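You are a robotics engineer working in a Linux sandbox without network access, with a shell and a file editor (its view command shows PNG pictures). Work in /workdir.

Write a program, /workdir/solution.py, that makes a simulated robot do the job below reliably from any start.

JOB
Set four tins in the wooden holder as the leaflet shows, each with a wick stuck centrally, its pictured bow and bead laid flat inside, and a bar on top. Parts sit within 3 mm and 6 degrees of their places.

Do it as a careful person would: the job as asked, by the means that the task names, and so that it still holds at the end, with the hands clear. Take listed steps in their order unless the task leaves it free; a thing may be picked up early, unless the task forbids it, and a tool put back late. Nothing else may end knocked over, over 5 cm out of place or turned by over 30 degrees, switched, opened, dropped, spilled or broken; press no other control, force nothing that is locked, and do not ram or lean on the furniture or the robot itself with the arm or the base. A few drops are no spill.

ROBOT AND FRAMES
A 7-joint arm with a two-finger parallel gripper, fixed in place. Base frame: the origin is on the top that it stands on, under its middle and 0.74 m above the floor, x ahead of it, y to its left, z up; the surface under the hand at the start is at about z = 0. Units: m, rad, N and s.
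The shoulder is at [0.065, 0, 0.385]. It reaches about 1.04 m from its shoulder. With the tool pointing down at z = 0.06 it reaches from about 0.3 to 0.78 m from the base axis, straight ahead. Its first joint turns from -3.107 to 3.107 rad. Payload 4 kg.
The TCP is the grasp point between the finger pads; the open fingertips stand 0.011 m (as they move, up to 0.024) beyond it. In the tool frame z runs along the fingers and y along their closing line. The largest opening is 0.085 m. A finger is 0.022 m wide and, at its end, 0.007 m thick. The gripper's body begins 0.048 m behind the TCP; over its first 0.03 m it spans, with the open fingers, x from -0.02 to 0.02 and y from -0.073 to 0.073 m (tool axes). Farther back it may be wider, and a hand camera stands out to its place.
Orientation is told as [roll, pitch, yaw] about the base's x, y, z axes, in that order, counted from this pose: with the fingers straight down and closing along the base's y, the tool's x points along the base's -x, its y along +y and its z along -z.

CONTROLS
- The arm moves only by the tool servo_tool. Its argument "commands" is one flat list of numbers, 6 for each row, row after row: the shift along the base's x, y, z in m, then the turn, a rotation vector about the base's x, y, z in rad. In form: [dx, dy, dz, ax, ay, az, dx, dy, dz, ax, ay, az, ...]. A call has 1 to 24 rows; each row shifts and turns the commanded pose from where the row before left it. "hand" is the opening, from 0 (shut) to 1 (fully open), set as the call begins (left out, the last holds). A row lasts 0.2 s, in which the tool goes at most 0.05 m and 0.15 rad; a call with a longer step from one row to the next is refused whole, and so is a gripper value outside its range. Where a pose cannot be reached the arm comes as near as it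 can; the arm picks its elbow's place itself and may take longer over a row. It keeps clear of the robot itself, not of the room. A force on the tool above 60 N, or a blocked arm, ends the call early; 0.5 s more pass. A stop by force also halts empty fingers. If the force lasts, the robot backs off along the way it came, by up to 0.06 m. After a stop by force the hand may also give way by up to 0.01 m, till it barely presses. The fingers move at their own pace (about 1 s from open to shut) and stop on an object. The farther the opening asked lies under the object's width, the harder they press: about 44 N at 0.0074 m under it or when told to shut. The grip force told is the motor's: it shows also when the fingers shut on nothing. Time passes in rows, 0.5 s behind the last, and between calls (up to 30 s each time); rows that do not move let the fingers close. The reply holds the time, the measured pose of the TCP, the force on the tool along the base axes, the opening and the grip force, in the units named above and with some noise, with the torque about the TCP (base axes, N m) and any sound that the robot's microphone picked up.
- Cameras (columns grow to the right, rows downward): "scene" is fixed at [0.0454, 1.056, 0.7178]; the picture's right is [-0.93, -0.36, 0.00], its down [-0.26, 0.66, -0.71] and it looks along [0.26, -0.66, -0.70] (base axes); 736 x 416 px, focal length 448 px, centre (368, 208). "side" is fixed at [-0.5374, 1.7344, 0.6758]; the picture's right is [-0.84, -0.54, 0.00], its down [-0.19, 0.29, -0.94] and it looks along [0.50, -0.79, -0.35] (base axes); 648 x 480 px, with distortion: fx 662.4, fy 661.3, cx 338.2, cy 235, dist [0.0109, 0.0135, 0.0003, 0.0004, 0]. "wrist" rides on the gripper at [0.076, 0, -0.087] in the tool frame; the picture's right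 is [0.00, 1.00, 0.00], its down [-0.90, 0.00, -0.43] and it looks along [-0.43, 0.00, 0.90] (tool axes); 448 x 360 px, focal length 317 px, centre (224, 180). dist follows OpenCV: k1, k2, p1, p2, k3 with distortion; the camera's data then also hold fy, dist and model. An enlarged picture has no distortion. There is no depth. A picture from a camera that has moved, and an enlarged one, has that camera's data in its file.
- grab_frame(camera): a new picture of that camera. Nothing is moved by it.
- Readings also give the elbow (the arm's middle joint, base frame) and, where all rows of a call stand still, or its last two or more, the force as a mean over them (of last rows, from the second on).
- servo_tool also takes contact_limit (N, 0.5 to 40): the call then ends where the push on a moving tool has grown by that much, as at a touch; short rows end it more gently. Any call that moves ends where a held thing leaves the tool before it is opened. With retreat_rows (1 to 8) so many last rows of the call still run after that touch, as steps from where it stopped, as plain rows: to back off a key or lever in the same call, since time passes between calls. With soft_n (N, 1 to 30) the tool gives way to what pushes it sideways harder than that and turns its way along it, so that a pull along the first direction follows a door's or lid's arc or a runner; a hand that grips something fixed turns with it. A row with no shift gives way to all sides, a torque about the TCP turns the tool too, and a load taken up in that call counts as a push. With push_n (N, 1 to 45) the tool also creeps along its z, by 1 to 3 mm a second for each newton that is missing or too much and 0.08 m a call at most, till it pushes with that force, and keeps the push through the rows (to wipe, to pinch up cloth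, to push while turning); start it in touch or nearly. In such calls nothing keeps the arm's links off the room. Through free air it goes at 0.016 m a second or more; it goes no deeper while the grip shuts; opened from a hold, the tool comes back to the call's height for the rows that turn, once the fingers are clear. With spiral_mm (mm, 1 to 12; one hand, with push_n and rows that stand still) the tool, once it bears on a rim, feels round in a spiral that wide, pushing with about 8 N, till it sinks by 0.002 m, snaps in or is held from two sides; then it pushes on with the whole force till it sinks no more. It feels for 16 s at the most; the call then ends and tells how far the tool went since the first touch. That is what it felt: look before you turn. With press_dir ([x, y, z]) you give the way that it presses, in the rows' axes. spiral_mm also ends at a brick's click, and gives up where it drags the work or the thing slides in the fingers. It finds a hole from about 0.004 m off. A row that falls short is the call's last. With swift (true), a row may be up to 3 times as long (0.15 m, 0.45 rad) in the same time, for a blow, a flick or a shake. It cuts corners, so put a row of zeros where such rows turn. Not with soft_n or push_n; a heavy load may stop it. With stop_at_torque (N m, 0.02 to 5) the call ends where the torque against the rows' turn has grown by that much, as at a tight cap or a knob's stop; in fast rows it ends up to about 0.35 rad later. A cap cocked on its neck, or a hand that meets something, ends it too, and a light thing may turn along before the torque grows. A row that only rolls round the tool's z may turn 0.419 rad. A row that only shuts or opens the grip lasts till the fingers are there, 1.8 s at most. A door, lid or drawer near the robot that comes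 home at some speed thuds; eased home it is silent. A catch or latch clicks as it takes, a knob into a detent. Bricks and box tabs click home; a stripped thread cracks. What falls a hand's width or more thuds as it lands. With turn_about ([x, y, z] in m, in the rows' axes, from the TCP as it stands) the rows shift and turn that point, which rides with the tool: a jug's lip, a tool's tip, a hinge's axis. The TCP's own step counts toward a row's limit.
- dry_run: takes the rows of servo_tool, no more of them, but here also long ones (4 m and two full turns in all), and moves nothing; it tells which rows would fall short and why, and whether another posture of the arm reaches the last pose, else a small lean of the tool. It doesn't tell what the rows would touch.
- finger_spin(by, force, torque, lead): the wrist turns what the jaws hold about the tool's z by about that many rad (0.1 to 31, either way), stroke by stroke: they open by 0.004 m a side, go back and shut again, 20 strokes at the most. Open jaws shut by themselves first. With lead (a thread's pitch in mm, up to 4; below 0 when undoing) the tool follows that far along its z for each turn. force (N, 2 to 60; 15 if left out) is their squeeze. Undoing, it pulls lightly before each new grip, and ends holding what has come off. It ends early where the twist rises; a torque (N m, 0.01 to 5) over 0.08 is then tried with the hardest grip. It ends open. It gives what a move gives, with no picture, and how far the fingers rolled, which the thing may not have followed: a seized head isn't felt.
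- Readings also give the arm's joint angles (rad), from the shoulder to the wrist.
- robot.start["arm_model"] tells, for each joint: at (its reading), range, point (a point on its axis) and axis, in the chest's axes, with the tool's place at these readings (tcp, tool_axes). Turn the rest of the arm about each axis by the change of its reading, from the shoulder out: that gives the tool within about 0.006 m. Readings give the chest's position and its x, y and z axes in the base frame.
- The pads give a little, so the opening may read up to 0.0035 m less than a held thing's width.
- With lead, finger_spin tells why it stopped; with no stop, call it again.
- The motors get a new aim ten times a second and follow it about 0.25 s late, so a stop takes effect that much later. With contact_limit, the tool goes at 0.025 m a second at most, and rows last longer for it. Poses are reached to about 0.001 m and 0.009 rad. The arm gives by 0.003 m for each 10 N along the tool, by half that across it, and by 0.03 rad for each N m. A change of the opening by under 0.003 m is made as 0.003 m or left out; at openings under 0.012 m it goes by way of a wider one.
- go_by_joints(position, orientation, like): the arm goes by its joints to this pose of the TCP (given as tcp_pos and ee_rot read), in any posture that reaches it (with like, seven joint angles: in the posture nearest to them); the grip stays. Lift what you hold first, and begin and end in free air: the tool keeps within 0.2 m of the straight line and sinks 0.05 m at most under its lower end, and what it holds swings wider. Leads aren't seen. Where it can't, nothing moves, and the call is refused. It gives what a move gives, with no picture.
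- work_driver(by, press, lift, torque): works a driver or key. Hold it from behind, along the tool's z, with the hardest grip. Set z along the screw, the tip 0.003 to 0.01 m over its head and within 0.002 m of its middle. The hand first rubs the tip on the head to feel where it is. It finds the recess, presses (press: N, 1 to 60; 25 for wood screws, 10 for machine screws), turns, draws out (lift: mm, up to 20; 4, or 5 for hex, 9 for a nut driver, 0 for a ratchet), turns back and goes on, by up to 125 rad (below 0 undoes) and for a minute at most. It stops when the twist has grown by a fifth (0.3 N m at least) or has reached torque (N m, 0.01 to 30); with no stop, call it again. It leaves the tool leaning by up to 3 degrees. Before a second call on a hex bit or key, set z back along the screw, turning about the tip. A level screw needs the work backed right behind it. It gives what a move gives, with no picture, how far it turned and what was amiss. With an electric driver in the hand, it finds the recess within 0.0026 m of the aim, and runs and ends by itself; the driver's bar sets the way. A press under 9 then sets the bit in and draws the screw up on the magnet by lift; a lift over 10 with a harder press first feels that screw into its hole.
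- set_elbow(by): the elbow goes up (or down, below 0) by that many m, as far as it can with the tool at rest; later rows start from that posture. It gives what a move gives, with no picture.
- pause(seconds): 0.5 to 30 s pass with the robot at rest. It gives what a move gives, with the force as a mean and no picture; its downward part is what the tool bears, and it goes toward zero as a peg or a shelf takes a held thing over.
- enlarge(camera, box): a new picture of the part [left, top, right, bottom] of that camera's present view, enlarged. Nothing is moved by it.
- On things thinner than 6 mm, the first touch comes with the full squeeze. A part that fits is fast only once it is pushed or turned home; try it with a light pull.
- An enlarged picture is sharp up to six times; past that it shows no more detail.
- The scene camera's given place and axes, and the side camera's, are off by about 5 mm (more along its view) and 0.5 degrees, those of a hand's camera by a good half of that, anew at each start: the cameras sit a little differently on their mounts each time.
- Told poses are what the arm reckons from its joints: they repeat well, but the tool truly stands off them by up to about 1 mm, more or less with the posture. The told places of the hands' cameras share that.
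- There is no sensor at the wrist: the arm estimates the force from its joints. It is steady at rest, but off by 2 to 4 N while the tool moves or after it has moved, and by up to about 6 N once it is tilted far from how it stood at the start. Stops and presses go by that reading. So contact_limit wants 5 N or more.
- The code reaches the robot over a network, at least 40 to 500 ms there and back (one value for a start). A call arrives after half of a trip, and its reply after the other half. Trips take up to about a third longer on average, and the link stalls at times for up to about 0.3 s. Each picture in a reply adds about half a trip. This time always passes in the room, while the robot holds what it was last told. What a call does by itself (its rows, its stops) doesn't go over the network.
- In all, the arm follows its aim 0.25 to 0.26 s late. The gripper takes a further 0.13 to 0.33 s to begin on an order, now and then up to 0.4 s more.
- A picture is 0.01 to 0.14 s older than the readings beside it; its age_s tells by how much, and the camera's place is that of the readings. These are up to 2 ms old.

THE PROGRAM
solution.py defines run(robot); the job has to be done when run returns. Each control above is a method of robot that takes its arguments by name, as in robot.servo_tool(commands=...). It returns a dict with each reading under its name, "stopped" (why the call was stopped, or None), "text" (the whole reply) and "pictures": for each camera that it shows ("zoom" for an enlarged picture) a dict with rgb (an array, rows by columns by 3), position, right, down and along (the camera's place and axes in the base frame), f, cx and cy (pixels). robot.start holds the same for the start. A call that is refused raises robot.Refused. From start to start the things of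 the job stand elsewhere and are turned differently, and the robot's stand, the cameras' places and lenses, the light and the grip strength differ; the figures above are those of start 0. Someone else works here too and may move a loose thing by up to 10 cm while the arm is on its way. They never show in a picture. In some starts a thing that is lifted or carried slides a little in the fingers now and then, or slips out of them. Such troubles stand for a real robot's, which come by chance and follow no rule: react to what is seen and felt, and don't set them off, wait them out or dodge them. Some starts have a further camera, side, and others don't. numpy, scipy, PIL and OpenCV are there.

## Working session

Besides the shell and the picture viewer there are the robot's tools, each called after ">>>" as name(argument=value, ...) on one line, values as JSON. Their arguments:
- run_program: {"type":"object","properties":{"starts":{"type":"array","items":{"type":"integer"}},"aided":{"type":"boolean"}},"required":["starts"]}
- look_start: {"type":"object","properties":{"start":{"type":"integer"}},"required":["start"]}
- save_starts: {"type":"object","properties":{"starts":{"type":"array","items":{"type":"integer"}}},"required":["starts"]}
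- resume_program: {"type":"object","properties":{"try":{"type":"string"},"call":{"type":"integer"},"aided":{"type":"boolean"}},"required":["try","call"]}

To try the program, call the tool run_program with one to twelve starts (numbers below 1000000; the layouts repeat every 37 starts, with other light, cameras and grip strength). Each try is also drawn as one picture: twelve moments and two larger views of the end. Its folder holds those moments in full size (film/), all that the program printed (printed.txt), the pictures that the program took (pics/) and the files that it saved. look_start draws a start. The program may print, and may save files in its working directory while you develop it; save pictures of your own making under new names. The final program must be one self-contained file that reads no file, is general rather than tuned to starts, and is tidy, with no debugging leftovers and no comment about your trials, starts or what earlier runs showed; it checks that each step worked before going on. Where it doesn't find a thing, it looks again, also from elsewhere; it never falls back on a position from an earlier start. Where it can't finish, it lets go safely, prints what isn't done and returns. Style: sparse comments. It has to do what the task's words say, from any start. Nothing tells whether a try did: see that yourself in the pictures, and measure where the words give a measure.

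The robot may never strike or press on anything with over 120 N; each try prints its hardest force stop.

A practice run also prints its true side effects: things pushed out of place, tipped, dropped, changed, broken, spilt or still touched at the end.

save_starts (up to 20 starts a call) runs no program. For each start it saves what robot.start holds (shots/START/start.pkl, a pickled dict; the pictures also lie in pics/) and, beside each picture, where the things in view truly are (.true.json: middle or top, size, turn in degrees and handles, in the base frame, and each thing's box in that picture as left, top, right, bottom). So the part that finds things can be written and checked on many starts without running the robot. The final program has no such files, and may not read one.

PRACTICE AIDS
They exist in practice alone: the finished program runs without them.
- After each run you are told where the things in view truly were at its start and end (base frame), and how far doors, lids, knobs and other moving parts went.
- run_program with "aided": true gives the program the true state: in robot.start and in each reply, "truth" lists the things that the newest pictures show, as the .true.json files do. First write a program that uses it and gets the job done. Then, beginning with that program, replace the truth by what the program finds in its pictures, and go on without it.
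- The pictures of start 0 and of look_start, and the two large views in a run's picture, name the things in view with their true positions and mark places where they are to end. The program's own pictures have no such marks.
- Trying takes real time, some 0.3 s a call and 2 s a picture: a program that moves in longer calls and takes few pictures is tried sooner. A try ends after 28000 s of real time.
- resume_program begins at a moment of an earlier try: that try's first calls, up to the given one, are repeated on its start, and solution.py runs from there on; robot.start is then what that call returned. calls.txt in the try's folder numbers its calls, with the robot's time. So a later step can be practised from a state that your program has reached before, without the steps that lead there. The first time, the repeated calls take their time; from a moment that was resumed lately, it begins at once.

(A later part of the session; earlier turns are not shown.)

```bash
cd /workdir; ls; wc -l src/*; cat build.sh; cat src/a_head.py src/b_hand.py
```

```text
an1.py
an2.py
base.py
build.sh
e0.npy
ed.py
exp
lg
lib.py
pics
res.sh
runs
shots
solution.py
src
src_031
src_bak_042
start0
t_b.py
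t_tin.py
t_tin2.py
t_w.py
tools.py
tr
vv.py
  104 src/a_head.py
  226 src/b_hand.py
  180 src/c_view.py
  466 src/d_find.py
  187 src/e_world.py
  124 src/f_grips.py
  759 src/g_job.py
    9 src/z_run.py
 2055 total
#!/bin/bash
cat src/[a-y]_*.py ${1:-src/z_run.py} > solution.py
"""Sets four candle tins in their holder, each with a wick, a bow, a bead and a bar."""
import itertools
from dataclasses import dataclass, field, replace
from functools import cached_property

import cv2
import numpy as np
from scipy import ndimage
from scipy.optimize import least_squares, minimize
from scipy.spatial import cKDTree
from scipy.spatial.transform import Rotation

UP = np.array([0.0, 0.0, 1.0])

# Sizes in metres. The holder's x runs from a label to its pocket, its y along the bars.
HOLDER_LOW, HOLDER_HIGH, HOLDER_TOP = np.array([-0.099, -0.0885]), np.array([0.0885, 0.0885]), 0.014
POCKETS = np.array([[-0.046, 0.043], [0.046, 0.043], [0.046, -0.043], [-0.046, -0.043]])
POCKET_R, POCKET_FLOOR = 0.026, 0.006
LABELS, LABEL_HALF = POCKETS + [-0.041, 0.0], np.array([0.0076, 0.024])
DISCS, SYMBOLS = LABELS + [0.0, -0.0134], LABELS + [0.0, 0.0091]
TIN_R, TIN_FOOT_R, TIN_H, TIN_FLOOR, FLOOR_R = 0.029, 0.023, 0.026, 0.002, 0.0221
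WICK_H, TAB_R, STEM_R = 0.054, 0.0075, 0.00115
BAR_HALF, BAR_H = np.array([0.038, 0.007]), 0.011
BEAD_R, BEAD_MID = 0.0074, 0.007
BOW_HALF, BOW_H = np.array([0.0065, 0.0115]), 0.008


class Trouble(Exception):
    """A step did not work out."""


def unit(angle):
    return np.array([np.cos(angle), np.sin(angle), 0.0])


def wrap(angle):
    return (angle + np.pi) % (2 * np.pi) - np.pi


def heading(v):
    return np.arctan2(v[1], v[0])


def turn(rotvec):
    return Rotation.from_rotvec(rotvec).as_matrix()


def at_height(p, z):
    return np.array([p[0], p[1], z])


def apart(a, b):
    return float(np.hypot(a[0] - b[0], a[1] - b[1]))


def ring(radius, z, n=36):
    a = np.arange(n) * 2 * np.pi / n
    return np.column_stack([radius * np.cos(a), radius * np.sin(a), np.full(n, z)])


def corners(low, high):
    return np.array(list(itertools.product(*zip(low, high))), float)


def lattice(low, high, step):
    axes = [np.linspace(a, b, int(np.ceil((b - a) / step)) + 1) for a, b in zip(low, high)]
    return np.stack(np.meshgrid(*axes), -1).reshape(-1, len(axes))


@dataclass
class Frame:
    """A place and a heading on the bench."""
    origin: np.ndarray
    yaw: float = 0.0

    def out(self, local, z=0.0):
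        local = np.asarray(local, float)
        return (at_height(self.origin, z) + local[..., :1] * unit(self.yaw)
                + local[..., 1:2] * unit(self.yaw + np.pi / 2))

    def into(self, points):
        d = np.asarray(points)[..., :2] - self.origin[:2]
        return np.stack([d @ unit(self.yaw)[:2], d @ unit(self.yaw + np.pi / 2)[:2]], -1)


class Grid:
    """A square raster about the origin of a frame; columns follow its x and rows its y."""

    def __init__(self, frame, half, step):
        self.frame, self.step, self.mid = frame, step, int(round(half / step))
        axis = np.arange(-self.mid, self.mid + 1) * step
        self.local = np.stack(np.meshgrid(axis, axis), -1)
        self.shape = self.local.shape[:2]

    def points(self, z):
        return self.frame.out(self.local, z)

    def place(self, col, row, z=0.0):
        return self.frame.out((np.array([col, row]) - self.mid) * self.step, z)

    def cell(self, points):
        return self.frame.into(points) / self.step + self.mid


# ---------------------------------------------------------------- the hand and the arm

CAMERA_AT, CAMERA_TILT = np.array([0.076, 0.0, -0.0857]), 0.445
CAMERA_AXES = np.array([[0, 1, 0], [-np.cos(CAMERA_TILT), 0, -np.sin(CAMERA_TILT)],
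                        [-np.sin(CAMERA_TILT), 0, np.cos(CAMERA_TILT)]])
SHOULDER, WRIST_TO_TCP = np.array([0.06, 0.0, 0.385]), 0.3095
FULL_GAP, PAD_HALF = 0.085, 0.011


@dataclass
class Pose:
    """The TCP and the tool's axes (columns: camera side, closing line, fingers)."""
    p: np.ndarray
    axes: np.ndarray

    def out(self, local):
        return self.p + np.asarray(local) @ self.axes.T

    def into(self, points):
        return (np.asarray(points) - self.p) @ self.axes

    def moved(self, shift):
        return Pose(self.p + shift, self.axes)

    def above(self, z):
        return self.moved(max(0.0, z - self.p[2]) * UP)

    def backed(self, distance):
        return self.moved(-distance * self.axes[:, 2])

    @property
    def wrist(self):
        return self.p - WRIST_TO_TCP * self.axes[:, 2] - SHOULDER

    @property
    def tilt(self):
        axis = np.cross(UP, -self.axes[:, 2])
        return axis / max(np.linalg.norm(axis), 1e-9) * np.arccos(np.clip(-self.axes[2, 2], -1, 1))

    @property
    def twist(self):
        """How far the camera is turned from pointing away from the robot."""
        return wrap(heading(turn(-self.tilt) @ self.axes[:, 0]) - heading(self.wrist))


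def tool_axes(side, lean=0.0, toward=0.0):
    """The camera to the heading `side`, the top of the hand leaning to the heading `toward`."""
    upright = np.column_stack([unit(side), unit(side - np.pi / 2), -UP])
    return turn(lean * np.cross(UP, unit(toward))) @ upright


def tip_reach(gap):
    """How far the fingertips stand beyond the TCP."""
    return np.sqrt(0.0575 ** 2 - (gap / 2 - 0.0055) ** 2) - 0.033


def finger_boxes(gap):
    tip, y = tip_reach(gap), gap / 2
    one = [((-PAD_HALF, y, tip - 0.04), (PAD_HALF, y + 0.0075, tip)),
           ((-0.008, y, tip - 0.03), (0.008, y + 0.0135, tip - 0.008)),
           ((-0.0195, 0.9 * y, tip - 0.06), (0.0195, y + 0.03, tip - 0.032))]
    other = [((low[0], -high[1], low[2]), (high[0], -low[1], high[2])) for low, high in one]
    return one + other


def body_boxes(gap):
    half = 0.058 + 0.18 * gap
    return [((-0.022, -half, -0.085), (0.022, half, -0.045)),
            ((-0.046, -0.046, -0.35), (0.046, 0.046, -0.07)),
            ((0.03, -0.025, -0.125), (0.105, 0.025, -0.068)),
            ((0.03, -0.047, -0.21), (0.085, 0.047, -0.15)),
            ((-0.075, -0.025, -0.11), (-0.03, 0.025, -0.055))]


def lowest(pose, boxes):
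    return min(pose.out(corners(low, high))[:, 2].min() for low, high in boxes)


def camera_pose(target, distance, side, slant):
    """The pose from which the camera looks at a target; with slant 0 it looks straight down."""
    axes = tool_axes(side, CAMERA_TILT + slant, side + np.pi)
    return Pose(target - axes @ (distance * CAMERA_AXES[2] + CAMERA_AT), axes)


def wrist_bend(pose):
    """The fingers' direction along the forearm, below it and beside it, with the elbow up."""
    wrist, upper, fore = pose.wrist, 0.4207, 0.3144
    span, out = np.linalg.norm(wrist), unit(heading(wrist))
    slope = np.arccos(wrist[2] / span) + np.arccos(np.clip((fore ** 2 + span ** 2 - upper ** 2) / (2 * fore * span), -1, 1))
    forearm, beside = np.sin(slope) * out + np.cos(slope) * UP, np.cross(UP, out)
    return np.array([forearm, np.cross(beside, forearm), beside]) @ pose.axes[:, 2]


def within_reach(pose):
    wrist = pose.wrist
    return (np.linalg.norm(wrist) < 0.725 and np.hypot(*wrist[:2]) > 0.252 and abs(pose.twist) < 2.75
            and wrist_bend(pose)[0] > np.cos(1.95))


def sweep(start, twist, goal, steps=1):
    """Poses from start to goal that go round the robot and spare the last joint its stop, so many to a row."""
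    a, b = start.wrist, goal.wrist
    swing = wrap(heading(b) - heading(a))
    size = max(np.linalg.norm(goal.p - start.p) / 0.035, np.linalg.norm(b - a) / 0.04, abs(swing) / 0.1,
               np.hypot(goal.twist - twist + swing, np.linalg.norm(goal.tilt - start.tilt)) / 0.12)
    poses = []
    for s in np.linspace(0, 1, steps * (int(size) + 1) + 1)[1:]:
        bearing = heading(a) + s * swing
        axes = turn(start.tilt + s * (goal.tilt - start.tilt)) @ tool_axes(bearing + twist + s * (goal.twist - twist))
        out = (1 - s) * np.hypot(*a[:2]) + s * np.hypot(*b[:2])
        p = SHOULDER + out * unit(bearing) + WRIST_TO_TCP * axes[:, 2]
        poses.append(Pose(at_height(p, start.p[2] + s * (goal.p[2] - start.p[2])), axes))
    return poses


def line(start, goal, step=0.03):
    spin = Rotation.from_matrix(goal.axes @ start.axes.T).as_rotvec()
    n = int(max(np.linalg.norm(goal.p - start.p) / step, np.linalg.norm(spin) / 0.12)) + 1
    return [Pose(start.p + (goal.p - start.p) * k / n, turn(spin * k / n) @ start.axes) for k in range(1, n + 1)]


def rows_of(start, poses):
    rows = []
    for a, b in zip([start] + poses, poses):
        for c in line(a, b, 0.048):
            rows.append([*(c.p - a.p), *Rotation.from_matrix(c.axes @ a.axes.T).as_rotvec()])
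            a = c
    return rows


class Arm:
    def __init__(self, robot):
        self.robot, self.level = robot, 0.0
        self.note(robot.start)

    def note(self, reply):
        self.reply, self.gap = reply, reply["finger_gap"]
        axes = Rotation.from_euler("xyz", reply["ee_rot"]).as_matrix() @ np.diag([-1.0, 1.0, -1.0])
        self.pose = Pose(np.array(reply["tcp_pos"]) - self.level * UP, axes)
        self.force = np.array(reply["wrist_force"], float)
        return reply["stopped"]

    @property
    def twist(self):
        q = self.reply["joint angles"]
        wound = q[6] + q[4] * np.cos(q[5])
        return wound + wrap(self.pose.twist - wound)

    def send(self, rows, **options):
        """Runs the rows, as far as the arm can follow them; tells why they were stopped, or None."""
        for batch in (np.array(rows[k:k + 24], float) for k in range(0, len(rows), 24)):
            goal = self.pose.p + batch[:, :3].sum(0)
            stopped = self.note(self.robot.servo_tool(commands=batch.ravel().tolist(), **options))
            if stopped or np.linalg.norm(goal - self.pose.p) > 0.02:
                return stopped
        return None

    def at(self, goal, distance, angle):
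        return np.linalg.norm(self.pose.p - goal.p) < distance and np.linalg.norm(self.pose.axes - goal.axes) < 1.41 * angle

    def follow(self, poses, **options):
        return self.send(rows_of(self.pose, poses) + [[0.0] * 6], **options)

    def shift(self, by, step=0.02, **options):
        n = int(np.linalg.norm(by) / step) + 1
        return self.send([[*(np.asarray(by) / n), 0.0, 0.0, 0.0]] * n, **options)

    def rest(self, rows=2):
        return self.send([[0.0] * 6] * rows)

    def open_to(self, gap):
        return self.send([[0.0] * 6], hand=float(np.clip(gap / FULL_GAP, 0, 1)))

    def settle(self, goal):
        """Works off what is left between the TCP and its goal."""
        for _ in range(3):
            miss = goal.p - self.pose.p
            if np.linalg.norm(miss) < 0.0007:
                break
            stopped = self.shift(0.5 * miss)
            if stopped:
                return stopped
        return None

    def glide(self, goal, way):
        """Closes in on a goal along a level way, never turning back: a joint that reverses jumps a little."""
        for most in (0.0004, 0.002, 0.002, 0.002, 0.002):
            left = (goal.p - self.pose.p) @ way
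            stopped = left > 0.00012 and self.shift(min(0.9 * left, most) * way)
            if stopped or left <= 0.00012:
                return stopped
        return None

    @property
    def flipped(self):
        """Whether the forearm has rolled over, so that the wrist's joints are near their stops."""
        return abs(self.reply["joint angles"][4]) > 1.9

    def unflip(self):
        """Rolls the forearm back; the tool swings out a little and returns to its pose."""
        q = self.reply["joint angles"]
        like = [heading(self.pose.wrist), q[1], 0.0, q[3], 0.0, -q[5], wrap(self.twist)]
        try:
            return self.note(self.robot.go_by_joints(position=list(self.reply["tcp_pos"]), orientation=list(self.reply["ee_rot"]),
                                                     like=[float(x) for x in like]))
        except self.robot.Refused:
            return None

    def raise_elbow(self):
        aside = (np.array(self.reply["elbow"]) - SHOULDER) @ unit(heading(self.pose.wrist) + np.pi / 2)
        if abs(aside) > 0.1:
            try:
                self.note(self.robot.set_elbow(by=0.1))
            except self.robot.Refused:
                pass

    def can_follow(self, poses):
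        keep = sorted(set(np.linspace(0, len(poses) - 1, 12).round().astype(int)))
        poses = [self.pose] + [poses[k] for k in keep]
        rows = [[*(b.p - a.p), *Rotation.from_matrix(b.axes @ a.axes.T).as_rotvec()] for a, b in zip(poses, poses[1:])]
        try:
            return "fall short" not in self.robot.dry_run(commands=[float(x) for row in rows for x in row])["text"]
        except self.robot.Refused:
            return False
```

```bash
cd /workdir; cat src/g_job.py | head -420
```

```text
# ---------------------------------------------------------------- the job

# The places along the holder's x, from the middle of a pocket. A bow lies flat only when it is clear of the
# wick's tab, so the wick and the bow each give way by a part of what is allowed.
PLACE = {"tin": 0.0, "wick": 0.0, "bow": 0.00935, "bead": -0.0126, "bar": 0.0}
WICK_OUT, BOW_DROP, BOW_OUTMOST, BOW_CLEAR, BEAD_CLEAR = -0.0019, 0.0104, 0.0116, 0.0129, 0.012
BAR_SEAT = TIN_H - 0.002
GOOD_FIT = {"tin": 0.55, "wick": 0.45, "bow": 0.55, "bead": 0.55, "bar": 0.4}


class Slid(Trouble):
    """The part is still held, but no longer as it was taken."""


class Gone(Trouble):
    """A part that was put in its place is not to be seen there."""

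    def __init__(self, part):
        super().__init__(f"the {part.kind} is not in its place")
        self.part = part


class Job:
    def __init__(self, robot):
        self.robot, self.arm = robot, Arm(robot)
        self.mount = np.zeros(7)
        self.world = None
        self.done = {kind: [None] * 4 for kind in ("tin", "wick", "bow", "bead", "bar")}
        self.play = np.zeros((4, 3))  # how far each tin stands off the middle of its pocket
        self.held = self.grip = None
        self.ghosts, self.surveys, self.patience = [], 0, 6

    # ---- looking

    def picture(self):
        return View(self.robot.grab_frame(camera="wrist")["pictures"]["wrist"], self.arm.gap).mounted(self.mount)

    def enlarged(self, box):
        return self.robot.enlarge(camera="wrist", box=[int(round(x)) for x in box])["pictures"]["zoom"]

    def sharp_picture(self):
        h, w = self.robot.start["pictures"]["wrist"]["rgb"].shape[:2]
        tiles = [[self.enlarged([x, y, x + w / 2, y + h / 2]) for x in (0, w / 2)] for y in (0, h / 2)]
        return View(stitch(tiles), self.arm.gap).mounted(self.mount)

    def close_up(self, point, half):
        lens = self.robot.start["pictures"]["wrist"]
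        size = np.array(lens["rgb"].shape[1::-1], float)
        d = CAMERA_AXES @ (self.arm.pose.into(point) - CAMERA_AT) - self.mount[:3]
        reach = size / 2 * np.clip(2 * lens["f"] * half / d[2] / size[1], 1 / 6, 1)
        middle = np.clip([lens["cx"], lens["cy"]] + lens["f"] * d[:2] / d[2], reach, size - reach)
        return View(self.enlarged([*(middle - reach), *(middle + reach)]), self.arm.gap).mounted(self.mount)

    def refit(self, part, views, **options):
        if part.kind == "wick":
            return fit_wick(views, part, **options)
        if part.kind in ("bow", "bead"):
            return fit_trinket(views, part, self.world.palette, self.world.of("wick"), **options)
        return (fit_tin if part.kind == "tin" else fit_bar)(views, part, **options)

    def look_at(self, part, **options):
        """The part as the hand's camera shows it from where the hand is."""
        view = self.close_up(part.middle, {"tin": 0.038, "wick": 0.034, "bar": 0.046}.get(part.kind, 0.02))
        if self.held and self.held.kind != part.kind:
            view.hide(hull_points(self.in_hand()))
        if part.kind == "wick":
            options = {"lift": 0.0003, "held": self.held is not None, **options}
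        return self.refit(part, [view], **options)

    def go_look(self, point, slants, unlike=()):
        """Takes the camera to the handiest place over a point; gives the level part of its line of sight."""
        clearance, options = self.world.obstacles(), []
        for (rank, slant), side in itertools.product(enumerate(np.radians(slants)), all_round()):
            pose, way = camera_pose(point, 0.205, side, slant), np.sin(slant) * unit(side)
            if within_reach(pose) and all(np.linalg.norm(way - other) > 0.3 for other in unlike):
                options.append((strain(pose) + 0.15 * abs(pose.twist - self.arm.twist) + 0.2 * rank, pose, way))
        for _, pose, way in sorted(options, key=lambda option: option[0]):
            if clearance(pose, self.arm.gap) > 0.012:
                self.travel(pose)
                return way
        raise Trouble("there is no place to look from")

    def look_round(self, point, half):
        """Close-ups of a place from two sides."""
        views, ways = [], []
        for _ in range(2):
            ways.append(self.go_look(point, (-20, 20, -10, 10, -30), ways))
            views.append(self.close_up(point, half))
        return views

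    def inspect(self, k):
        """Looks straight down at pocket k and measures what is in it against its label."""
        holder, label = self.world.holder, self.world.holder.out(LABELS[k], HOLDER_TOP)
        tin, wick, _, bead, bar = (parts[k] for parts in self.done.values())
        self.arm.open_to(FULL_GAP)
        self.go_look(self.world.pocket(k) + (-0.003 * unit(holder.yaw) if bead else 0), (0, -8, 8))
        view = self.close_up(label, 0.036)
        pixel = find_label(view, holder, k)
        if pixel is None:
            raise Trouble("a label is not where it was")
        off = view.ray_to(pixel, HOLDER_TOP) - label

        def measure(part, view):
            seen = self.measure(replace(part, foot=part.foot + off), view)
            if seen.score < GOOD_FIT[part.kind]:
                raise Gone(part)
            shift = at_height(seen.foot - off - part.foot, 0.0)
            for rider in inner if part is tin else [part]:
                rider.foot = rider.foot + shift
            part.yaw, part.score, part.flat = seen.yaw, seen.score, seen.flat
            return seen

        inner, view = [part for part in self.contents(k) if part is not bar], self.close_up(tin.middle, 0.034)
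        if bar:
            view.hide(hull_points(measure(bar, self.close_up(bar.middle, 0.05))))
        for part in inner:
            if not (bar and part is wick):
                measure(part, view)
        self.play[k] = tin.foot - self.world.pocket(k)

    def measure(self, part, view):
        """A part in a tin, from above; a bow or a bead is searched for all over the tin."""
        if part.kind == "wick":
            return fit_tip(view, part)
        seen = self.refit(part, [view])
        if seen.score < GOOD_FIT[part.kind] and part.kind in ("bow", "bead"):
            for spot in spot_trinkets([view], (Frame(part.foot), 0.045), self.world.palette, self.world.holder):
                other = self.refit(replace(part, foot=at_height(spot.foot, part.foot[2]), yaw=spot.yaw), [view])
                seen = max(seen, other, key=lambda fit: fit.score)
        return replace(seen, flat=part.kind != "bead" or sees_through(view, seen))

    def overview(self, holder):
        """Pictures of the bench round the holder from well above everything; each call takes others."""
        arm, views = self.arm, []
        arm.open_to(FULL_GAP)
        self.check(arm.shift(max(0.0, 0.31 - arm.pose.p[2]) * UP, 0.04))
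        stand = np.vstack([shell(*STAND, 0.02), shell(*POLE, 0.02)])
        frame = Frame(holder.origin, holder.yaw + 0.3 * np.sin(2.0 * self.surveys))
        for row, y in enumerate((-0.32, -0.16, 0.0, 0.16, 0.31)):
            for x in (0.19, 0.0, -0.19)[::1 - 2 * (row % 2)]:
                options = []
                for side, slant in itertools.product(all_round(), np.radians([0, 10, -10, 20, -20, 30, -30])):
                    pose = camera_pose(frame.out([x, y]), 0.41 / np.cos(slant), side, slant)
                    pose = pose.moved(max(0.0, 0.285 - lowest(pose, body_boxes(arm.gap) + finger_boxes(arm.gap))) * UP)
                    over_bench = min(apart(pose.wrist + SHOULDER, p) for p in np.linspace(SHOULDER, holder.origin, 5)) < 0.3
                    if within_reach(pose) and over_bench and apart(pose.p, holder.origin) < 0.42:
                        habit = 0.15 * abs(pose.twist - 0.8 * np.sin(2.5 * self.surveys)) + 0.1 * abs(pose.twist - arm.twist)
                        options.append((4 * abs(slant) + habit, pose))
                for _, pose in sorted(options, key=lambda option: option[0]):
                    path = sweep(arm.pose, arm.twist, pose)
                    if all(box_gap(p.into(stand), body_boxes(arm.gap)) > 0.03 for p in path[len(path) // 3:]):
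                        arm.follow(path)
                        arm.raise_elbow()
                        arm.rest(1)
                        views.append(self.sharp_picture())
                        break
        self.surveys += 1
        return views

    def find_the_holder(self):
        arm, picture = self.arm, self.robot.start["pictures"]["scene"]
        for swing in (0.4, -0.8, 0.0):
            holder, score = find_holder(View(picture), SHOULDER, 0.8, 0.004, np.radians(np.arange(0, 360, 4)))
            if score > 0.72:
                return holder
            self.check(arm.shift(max(0.0, 0.33 - arm.pose.p[2]) * UP, 0.04))
            aside = carried(arm.pose, Part("", SHOULDER), SHOULDER, swing)
            self.check(arm.follow(line(arm.pose, aside)))
            picture = self.robot.grab_frame(camera="scene")["pictures"]["scene"]
        raise Trouble("the holder was not found")

    def get_bearings(self):
        """Finds the holder, calibrates the hand's camera on its labels and maps the bench."""
        holder = self.find_the_holder()
        views = self.overview(holder)
        matches = [find_holder(view, holder.origin, 0.04, 0.0015, holder.yaw + np.radians(quarter + np.arange(-6, 6.1, 1.5)))
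                   for view in showing(views, holder.origin)[:3] for quarter in (0, 90, 180, 270)]
        holder = max(matches, key=lambda match: match[1])[0]
        self.apply(*calibrate(views, holder), views)
        self.world = World(views, self.holder)
        near, clearance = [], self.world.obstacles()
        for twist, slant, distance, aside in ((0, 0, 0.27, 0), (1.3, -0.35, 0.3, 0.03), (2.4, -0.05, 0.25, 0),
                                              (1.2, 0.1, 0.36, -0.09), (0, -0.45, 0.3, 0), (-1.2, 0.1, 0.33, 0.09),
                                              (-2.4, -0.27, 0.28, 0), (-1.4, 0, 0.24, 0)):
            side = heading(holder.origin - SHOULDER) + twist
            pose = camera_pose(Frame(holder.origin, side).out([-0.02, aside], HOLDER_TOP), distance, side, slant)
            if within_reach(pose) and clearance(pose, FULL_GAP) > 0.02:
                self.travel(pose)
                near.append(self.picture())
        self.apply(*calibrate(views + near, self.holder), views)
        self.world.holder = self.holder
        self.world.map(views)
        self.take_stock(views)

    def apply(self, mount, holder, views):
        self.mount, self.holder, self.arm.level = mount, holder, mount[6]
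        self.arm.note(self.arm.reply)
        for view in views:
            view.mounted(mount)

    def look_again(self):
        views = self.overview(self.world.holder)
        self.world.map(views)
        self.take_stock(views)

    def take_stock(self, views):
        """Lists anew all the parts that are not in their places."""
        world = self.world
        world.parts = [part for part in world.parts if part.placed]
        area, palette = world.area, world.palette

        def fitted(spots):
            spots = [replace(p, foot=at_height(p.foot, world.floor(p.foot))) for p in spots if not world.cluttered(p.foot)]
            return [self.refit(p, showing(views, p.foot + 0.01 * UP)[:4]) for p in spots[:150]]

        def grounded(wick):
            floor = world.floor(wick.foot)
            flat = abs(wick.foot[2] - floor) < 0.0025 and wick.axis[2] > np.cos(0.05)
            return replace(wick, foot=at_height(wick.foot, floor)) if flat else wick

        def keep(found, most=4):
            for part in sorted(found, key=lambda part: -part.score):
                others = world.of(part.kind)
                known = any(apart(part.middle, other.middle) < 0.009 for other in others + self.ghosts)
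                if part.score > GOOD_FIT[part.kind] and len(others) < most and not known:
                    world.parts.append(part)

        keep(fitted(spot_tins(views, area, palette)))
        keep(fitted(spot_bars(views, area, palette, world.holder)))
        if len(world.of("wick")) < 4:
            keep([grounded(wick) for wick in fitted(spot_standing_wicks(views, area, palette)) if wick.score > 0.55])
        if len(world.of("wick")) < 4:
            keep([fit_lying_wick(showing(views, wick.middle)[:4], wick)
                  for wick in spot_lying_wicks(views, area, palette) if not world.cluttered(wick.middle)])
        keep(fitted(spot_trinkets(views, area, palette, world.holder)), most=12)

    # ---- moving

    def check(self, stopped):
        if stopped:
            raise Trouble(f"the arm was stopped: {stopped}")

    def load(self):
        if self.held is None:
            return []
        local = self.grip.pose.into(np.vstack([body_points(self.held), self.held.foot]))
        return [(local.min(0), local.max(0))]

    def fly(self, goal):
        """Goes to a pose no higher than the things on the way demand."""
        arm, load, clearance = self.arm, self.load(), self.world.obstacles([self.held], berth=0.008)
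        for height in np.arange(min(arm.pose.p[2], goal.p[2], 0.33), 0.34, 0.012):
            up, over = arm.pose.above(height), goal.above(height)
            if all(clearance(pose, arm.gap, load) > 0.007 and lowest(pose, finger_boxes(arm.gap) + load) > 0.012
                   for steps in (1, 3) for pose in sweep(up, arm.twist, over, steps)):
                break
        self.check(arm.follow(line(arm.pose, up) + [up] + sweep(up, arm.twist, over) + [over] + line(over, goal)))
        arm.raise_elbow()

    def travel(self, goal):
        arm, bearing = self.arm, heading(self.world.holder.origin - SHOULDER)
        for _ in range(3):
            if arm.flipped:
                self.fly(Pose(at_height(SHOULDER + 0.37 * unit(bearing), 0.2), tool_axes(bearing + np.clip(arm.twist, -2.5, 2.5))))
                self.check(arm.unflip())
            self.fly(goal)
            if arm.at(goal, 0.06, 0.3) and not arm.at(goal, 0.002, 0.015):
                self.check(arm.follow(line(arm.pose, goal)))
            if arm.at(goal, 0.005, 0.05) and not arm.flipped:
                break
        if not arm.at(goal, 0.005, 0.05):
            raise Trouble("the arm did not reach its pose")

    def approach(self, goal, way, last=0.008):
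        """Goes along `way` to `last` before a pose and lines up with it there."""
        before = goal.moved(-last * way)
        self.check(self.arm.follow(line(self.arm.pose, before, 0.015)))
        self.check(self.arm.settle(before))

    def feel(self, by):
        """Goes on gently; tells whether that ended at a touch. A true touch stops the hand twice, or holds it back."""
        arm, way = self.arm, by / np.linalg.norm(by)
        goal, touch = arm.pose.p + by, None
        while arm.shift(by, 0.003, contact_limit=5):
            if self.held and not self.holding():
                raise Trouble(f"the {self.held.kind} slipped out")
            left = (goal - arm.pose.p) @ way
            if left < 0.0015 or (touch is not None and touch - left < 0.001):
                return True
            by, touch = left * way, left
        left = (goal - arm.pose.p) @ way
        if left > 0.0016:
            self.check(arm.shift(-left * way))
        return left > 0.0016

    def holding(self):
        return abs(self.arm.gap - self.grip.width) < (0.0012 if self.grip.width < 0.01 else 0.0022)

    # ---- taking

    def aim(self, kind, k):
        """Where a part is to go in pocket k: halfway between what the pocket and what the tin ask for."""
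        if kind == "tin":
            return self.world.pocket(k)
        tin = self.done["tin"][k]
        frame, floor = Frame(tin.foot - self.play[k] / 2, self.world.holder.yaw), tin.foot[2] + TIN_FLOOR
        if kind == "wick":
            return frame.out([WICK_OUT, 0], floor)
        x, y = frame.into(self.done["wick"][k].foot)
        if kind == "bar":
            return frame.out([0.6 * x, 0.6 * y], tin.foot[2] + BAR_SEAT)
        if kind == "bead":
            return frame.out([min(x - BEAD_CLEAR, PLACE["bead"]), y / 2], floor)
        return frame.out([min(x + BOW_CLEAR, BOW_OUTMOST), y / 2], floor)

    def places(self, part, grip, k):
        """How the part may end in pocket k, as (foot, yaw)."""
        yaws = {"tin": all_round(), "bow": [0.0], "bar": [np.pi / 2, -np.pi / 2],
                "wick": part.yaw - heading(grip.pose.axes[:, 0]) + np.array([np.pi / 2, -np.pi / 2]),
                "bead": [part.yaw - heading(grip.pose.axes[:, 2])]}[part.kind]
        return [(self.aim(part.kind, k), self.world.holder.yaw + yaw) for yaw in yaws]

    def best_pose(self, part, grip, places, skip=()):
        """The easiest of the poses that bring the part to one of the places, with its cost and place."""
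        clearance, best = self.world.obstacles([part, *skip]), (np.inf, None, None)
        poses = [(carried(grip.pose, part, *place), place) for place in places]
        for pose, place in sorted(poses, key=lambda option: strain(option[0])):
            if strain(pose) < best[0] and within_reach(pose) and within_reach(pose.moved(0.06 * UP)):
                rises = (0.012, 0.03) if part.kind != "tin" and self.world.on_holder(place[0]) else (0, 0.025)
                cost = strain(pose) + risk(min(clearance(pose.moved(rise * UP), grip.wide) for rise in rises))
                best = min(best, (cost, pose, place), key=lambda option: option[0])
        return best

    def sight(self, k):
        """Looks at the tin of pocket k from where the hand is; what is in the tin goes with it."""
        tin = self.done["tin"][k]
        before = tin.foot
        self.update(tin, self.look_at(tin))
        for part in self.contents(k)[1:]:
            part.foot = part.foot + tin.foot - before
        return tin

    def contents(self, k):
        return [parts[k] for parts in self.done.values() if parts[k]]

    def plan(self, parts, k):
        """The part and grip that promise the safest way to pocket k; with k None, to anywhere."""
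        options = [(grip.cost + strain(grip.pose) + (0 if grip.direct else 2), part, grip)
                   for part in parts for grip in GRIPS[part.kind](part, self.world)
                   if within_reach(grip.pose) and within_reach(grip.hover)]
        clearances, rated = {part: self.world.obstacles([part]) for part in parts}, []
        for cost, part, grip in sorted(options, key=lambda option: option[0]):
            if len(rated) >= 4 and cost > sorted(option[0] for option in rated)[3]:
                break
            lifted = 0.004 * (part.lying and not grip.rights)
            cost += risk(min(clearances[part](grip.pose.backed(back), grip.wide) for back in (lifted, 0.02, 0.04, 0.065)))
            if grip.direct and k is not None:
                placing = self.best_pose(part, grip, self.places(part, grip, k), self.contents(k))[0]
                grip.direct = placing < 4
                cost += placing if grip.direct else 2
            rated.append((cost, part, grip))
        for cost, part, grip in sorted(rated, key=lambda option: option[0])[:12]:
            if cost < 14 and self.arm.can_follow(sweep(self.arm.pose, self.arm.twist, grip.hover)[::2] + [grip.hover, grip.pose]):
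                return part, grip
        raise Trouble(f"there is no way to take a {parts[0].kind}")

    def update(self, part, seen):
        if seen.score < GOOD_FIT[part.kind]:
            raise Trouble(f"a {part.kind} is not where it was")
        part.foot, part.yaw, part.axis, part.score = seen.foot, seen.yaw, seen.axis, seen.score

    def study(self, wick):
        """Makes sure of a lying wick from near by."""
        seen = fit_lying_wick(self.look_round(wick.middle, 0.06), wick)
        if seen.score < GOOD_FIT["wick"]:
            self.ghosts.append(wick)
        self.update(wick, seen)

    def take(self, parts, k):
        arm = self.arm
        part, grip = self.plan(parts, k)
        if part.lying:
            self.study(part)
            part, grip = self.plan([part], k)
        for _ in range(3):
            arm.open_to(grip.wide)
            self.travel(grip.hover)
            planned = replace(part)
            self.update(part, self.look_at(part))
            grip.pose = carried(grip.pose, planned, at_height(part.foot, planned.foot[2]), part.yaw)
            if apart(part.foot, planned.foot) < 0.003 and abs(wrap(part.yaw - planned.yaw)) < 0.12:
                break
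            part, grip = self.plan([part], k)
        else:
            raise Trouble(f"a {part.kind} does not hold still")
        way = grip.pose.axes[:, 2]
        self.approach(grip.pose, way, {"tin": 0.02, "wick": 0.012 if part.lying else 0.026}.get(part.kind, 0.014))
        touched = self.feel(grip.pose.p - arm.pose.p)
        if part.lying and grip.pose.into(part.middle)[2] > 0 and not touched and lowest(grip.pose, finger_boxes(0.0023)) < self.world.floor(part.middle) + 0.001:
            touched = self.feel(-0.002 * UP)
        if touched and arm.pose.p[2] - grip.pose.p[2] > 0.003:
            arm.shift(-0.05 * way)
            raise Trouble(f"something is in the way of a {part.kind}")
        self.check(arm.shift(0.0005 * UP) if touched else arm.settle(grip.pose))
        arm.open_to(grip.squeeze)
        arm.rest(2)
        self.held, self.grip = part, grip
        if not self.holding():
            self.let_go()
            raise Trouble(f"the grip on a {part.kind} failed")
        grip.pose = arm.pose
        self.check(arm.shift(0.012 * UP, 0.006))
        self.check(arm.shift(-0.03 * way, 0.015))
        if not self.holding():
            raise Trouble(f"the {part.kind} slipped out")

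    def in_hand(self):
        """Where the held part would be if it had stayed as it was taken."""
        part, spin = self.held, self.arm.pose.axes @ self.grip.pose.axes.T
        return replace(part, foot=self.arm.pose.out(self.grip.pose.into(part.foot)), axis=spin @ part.axis,
```

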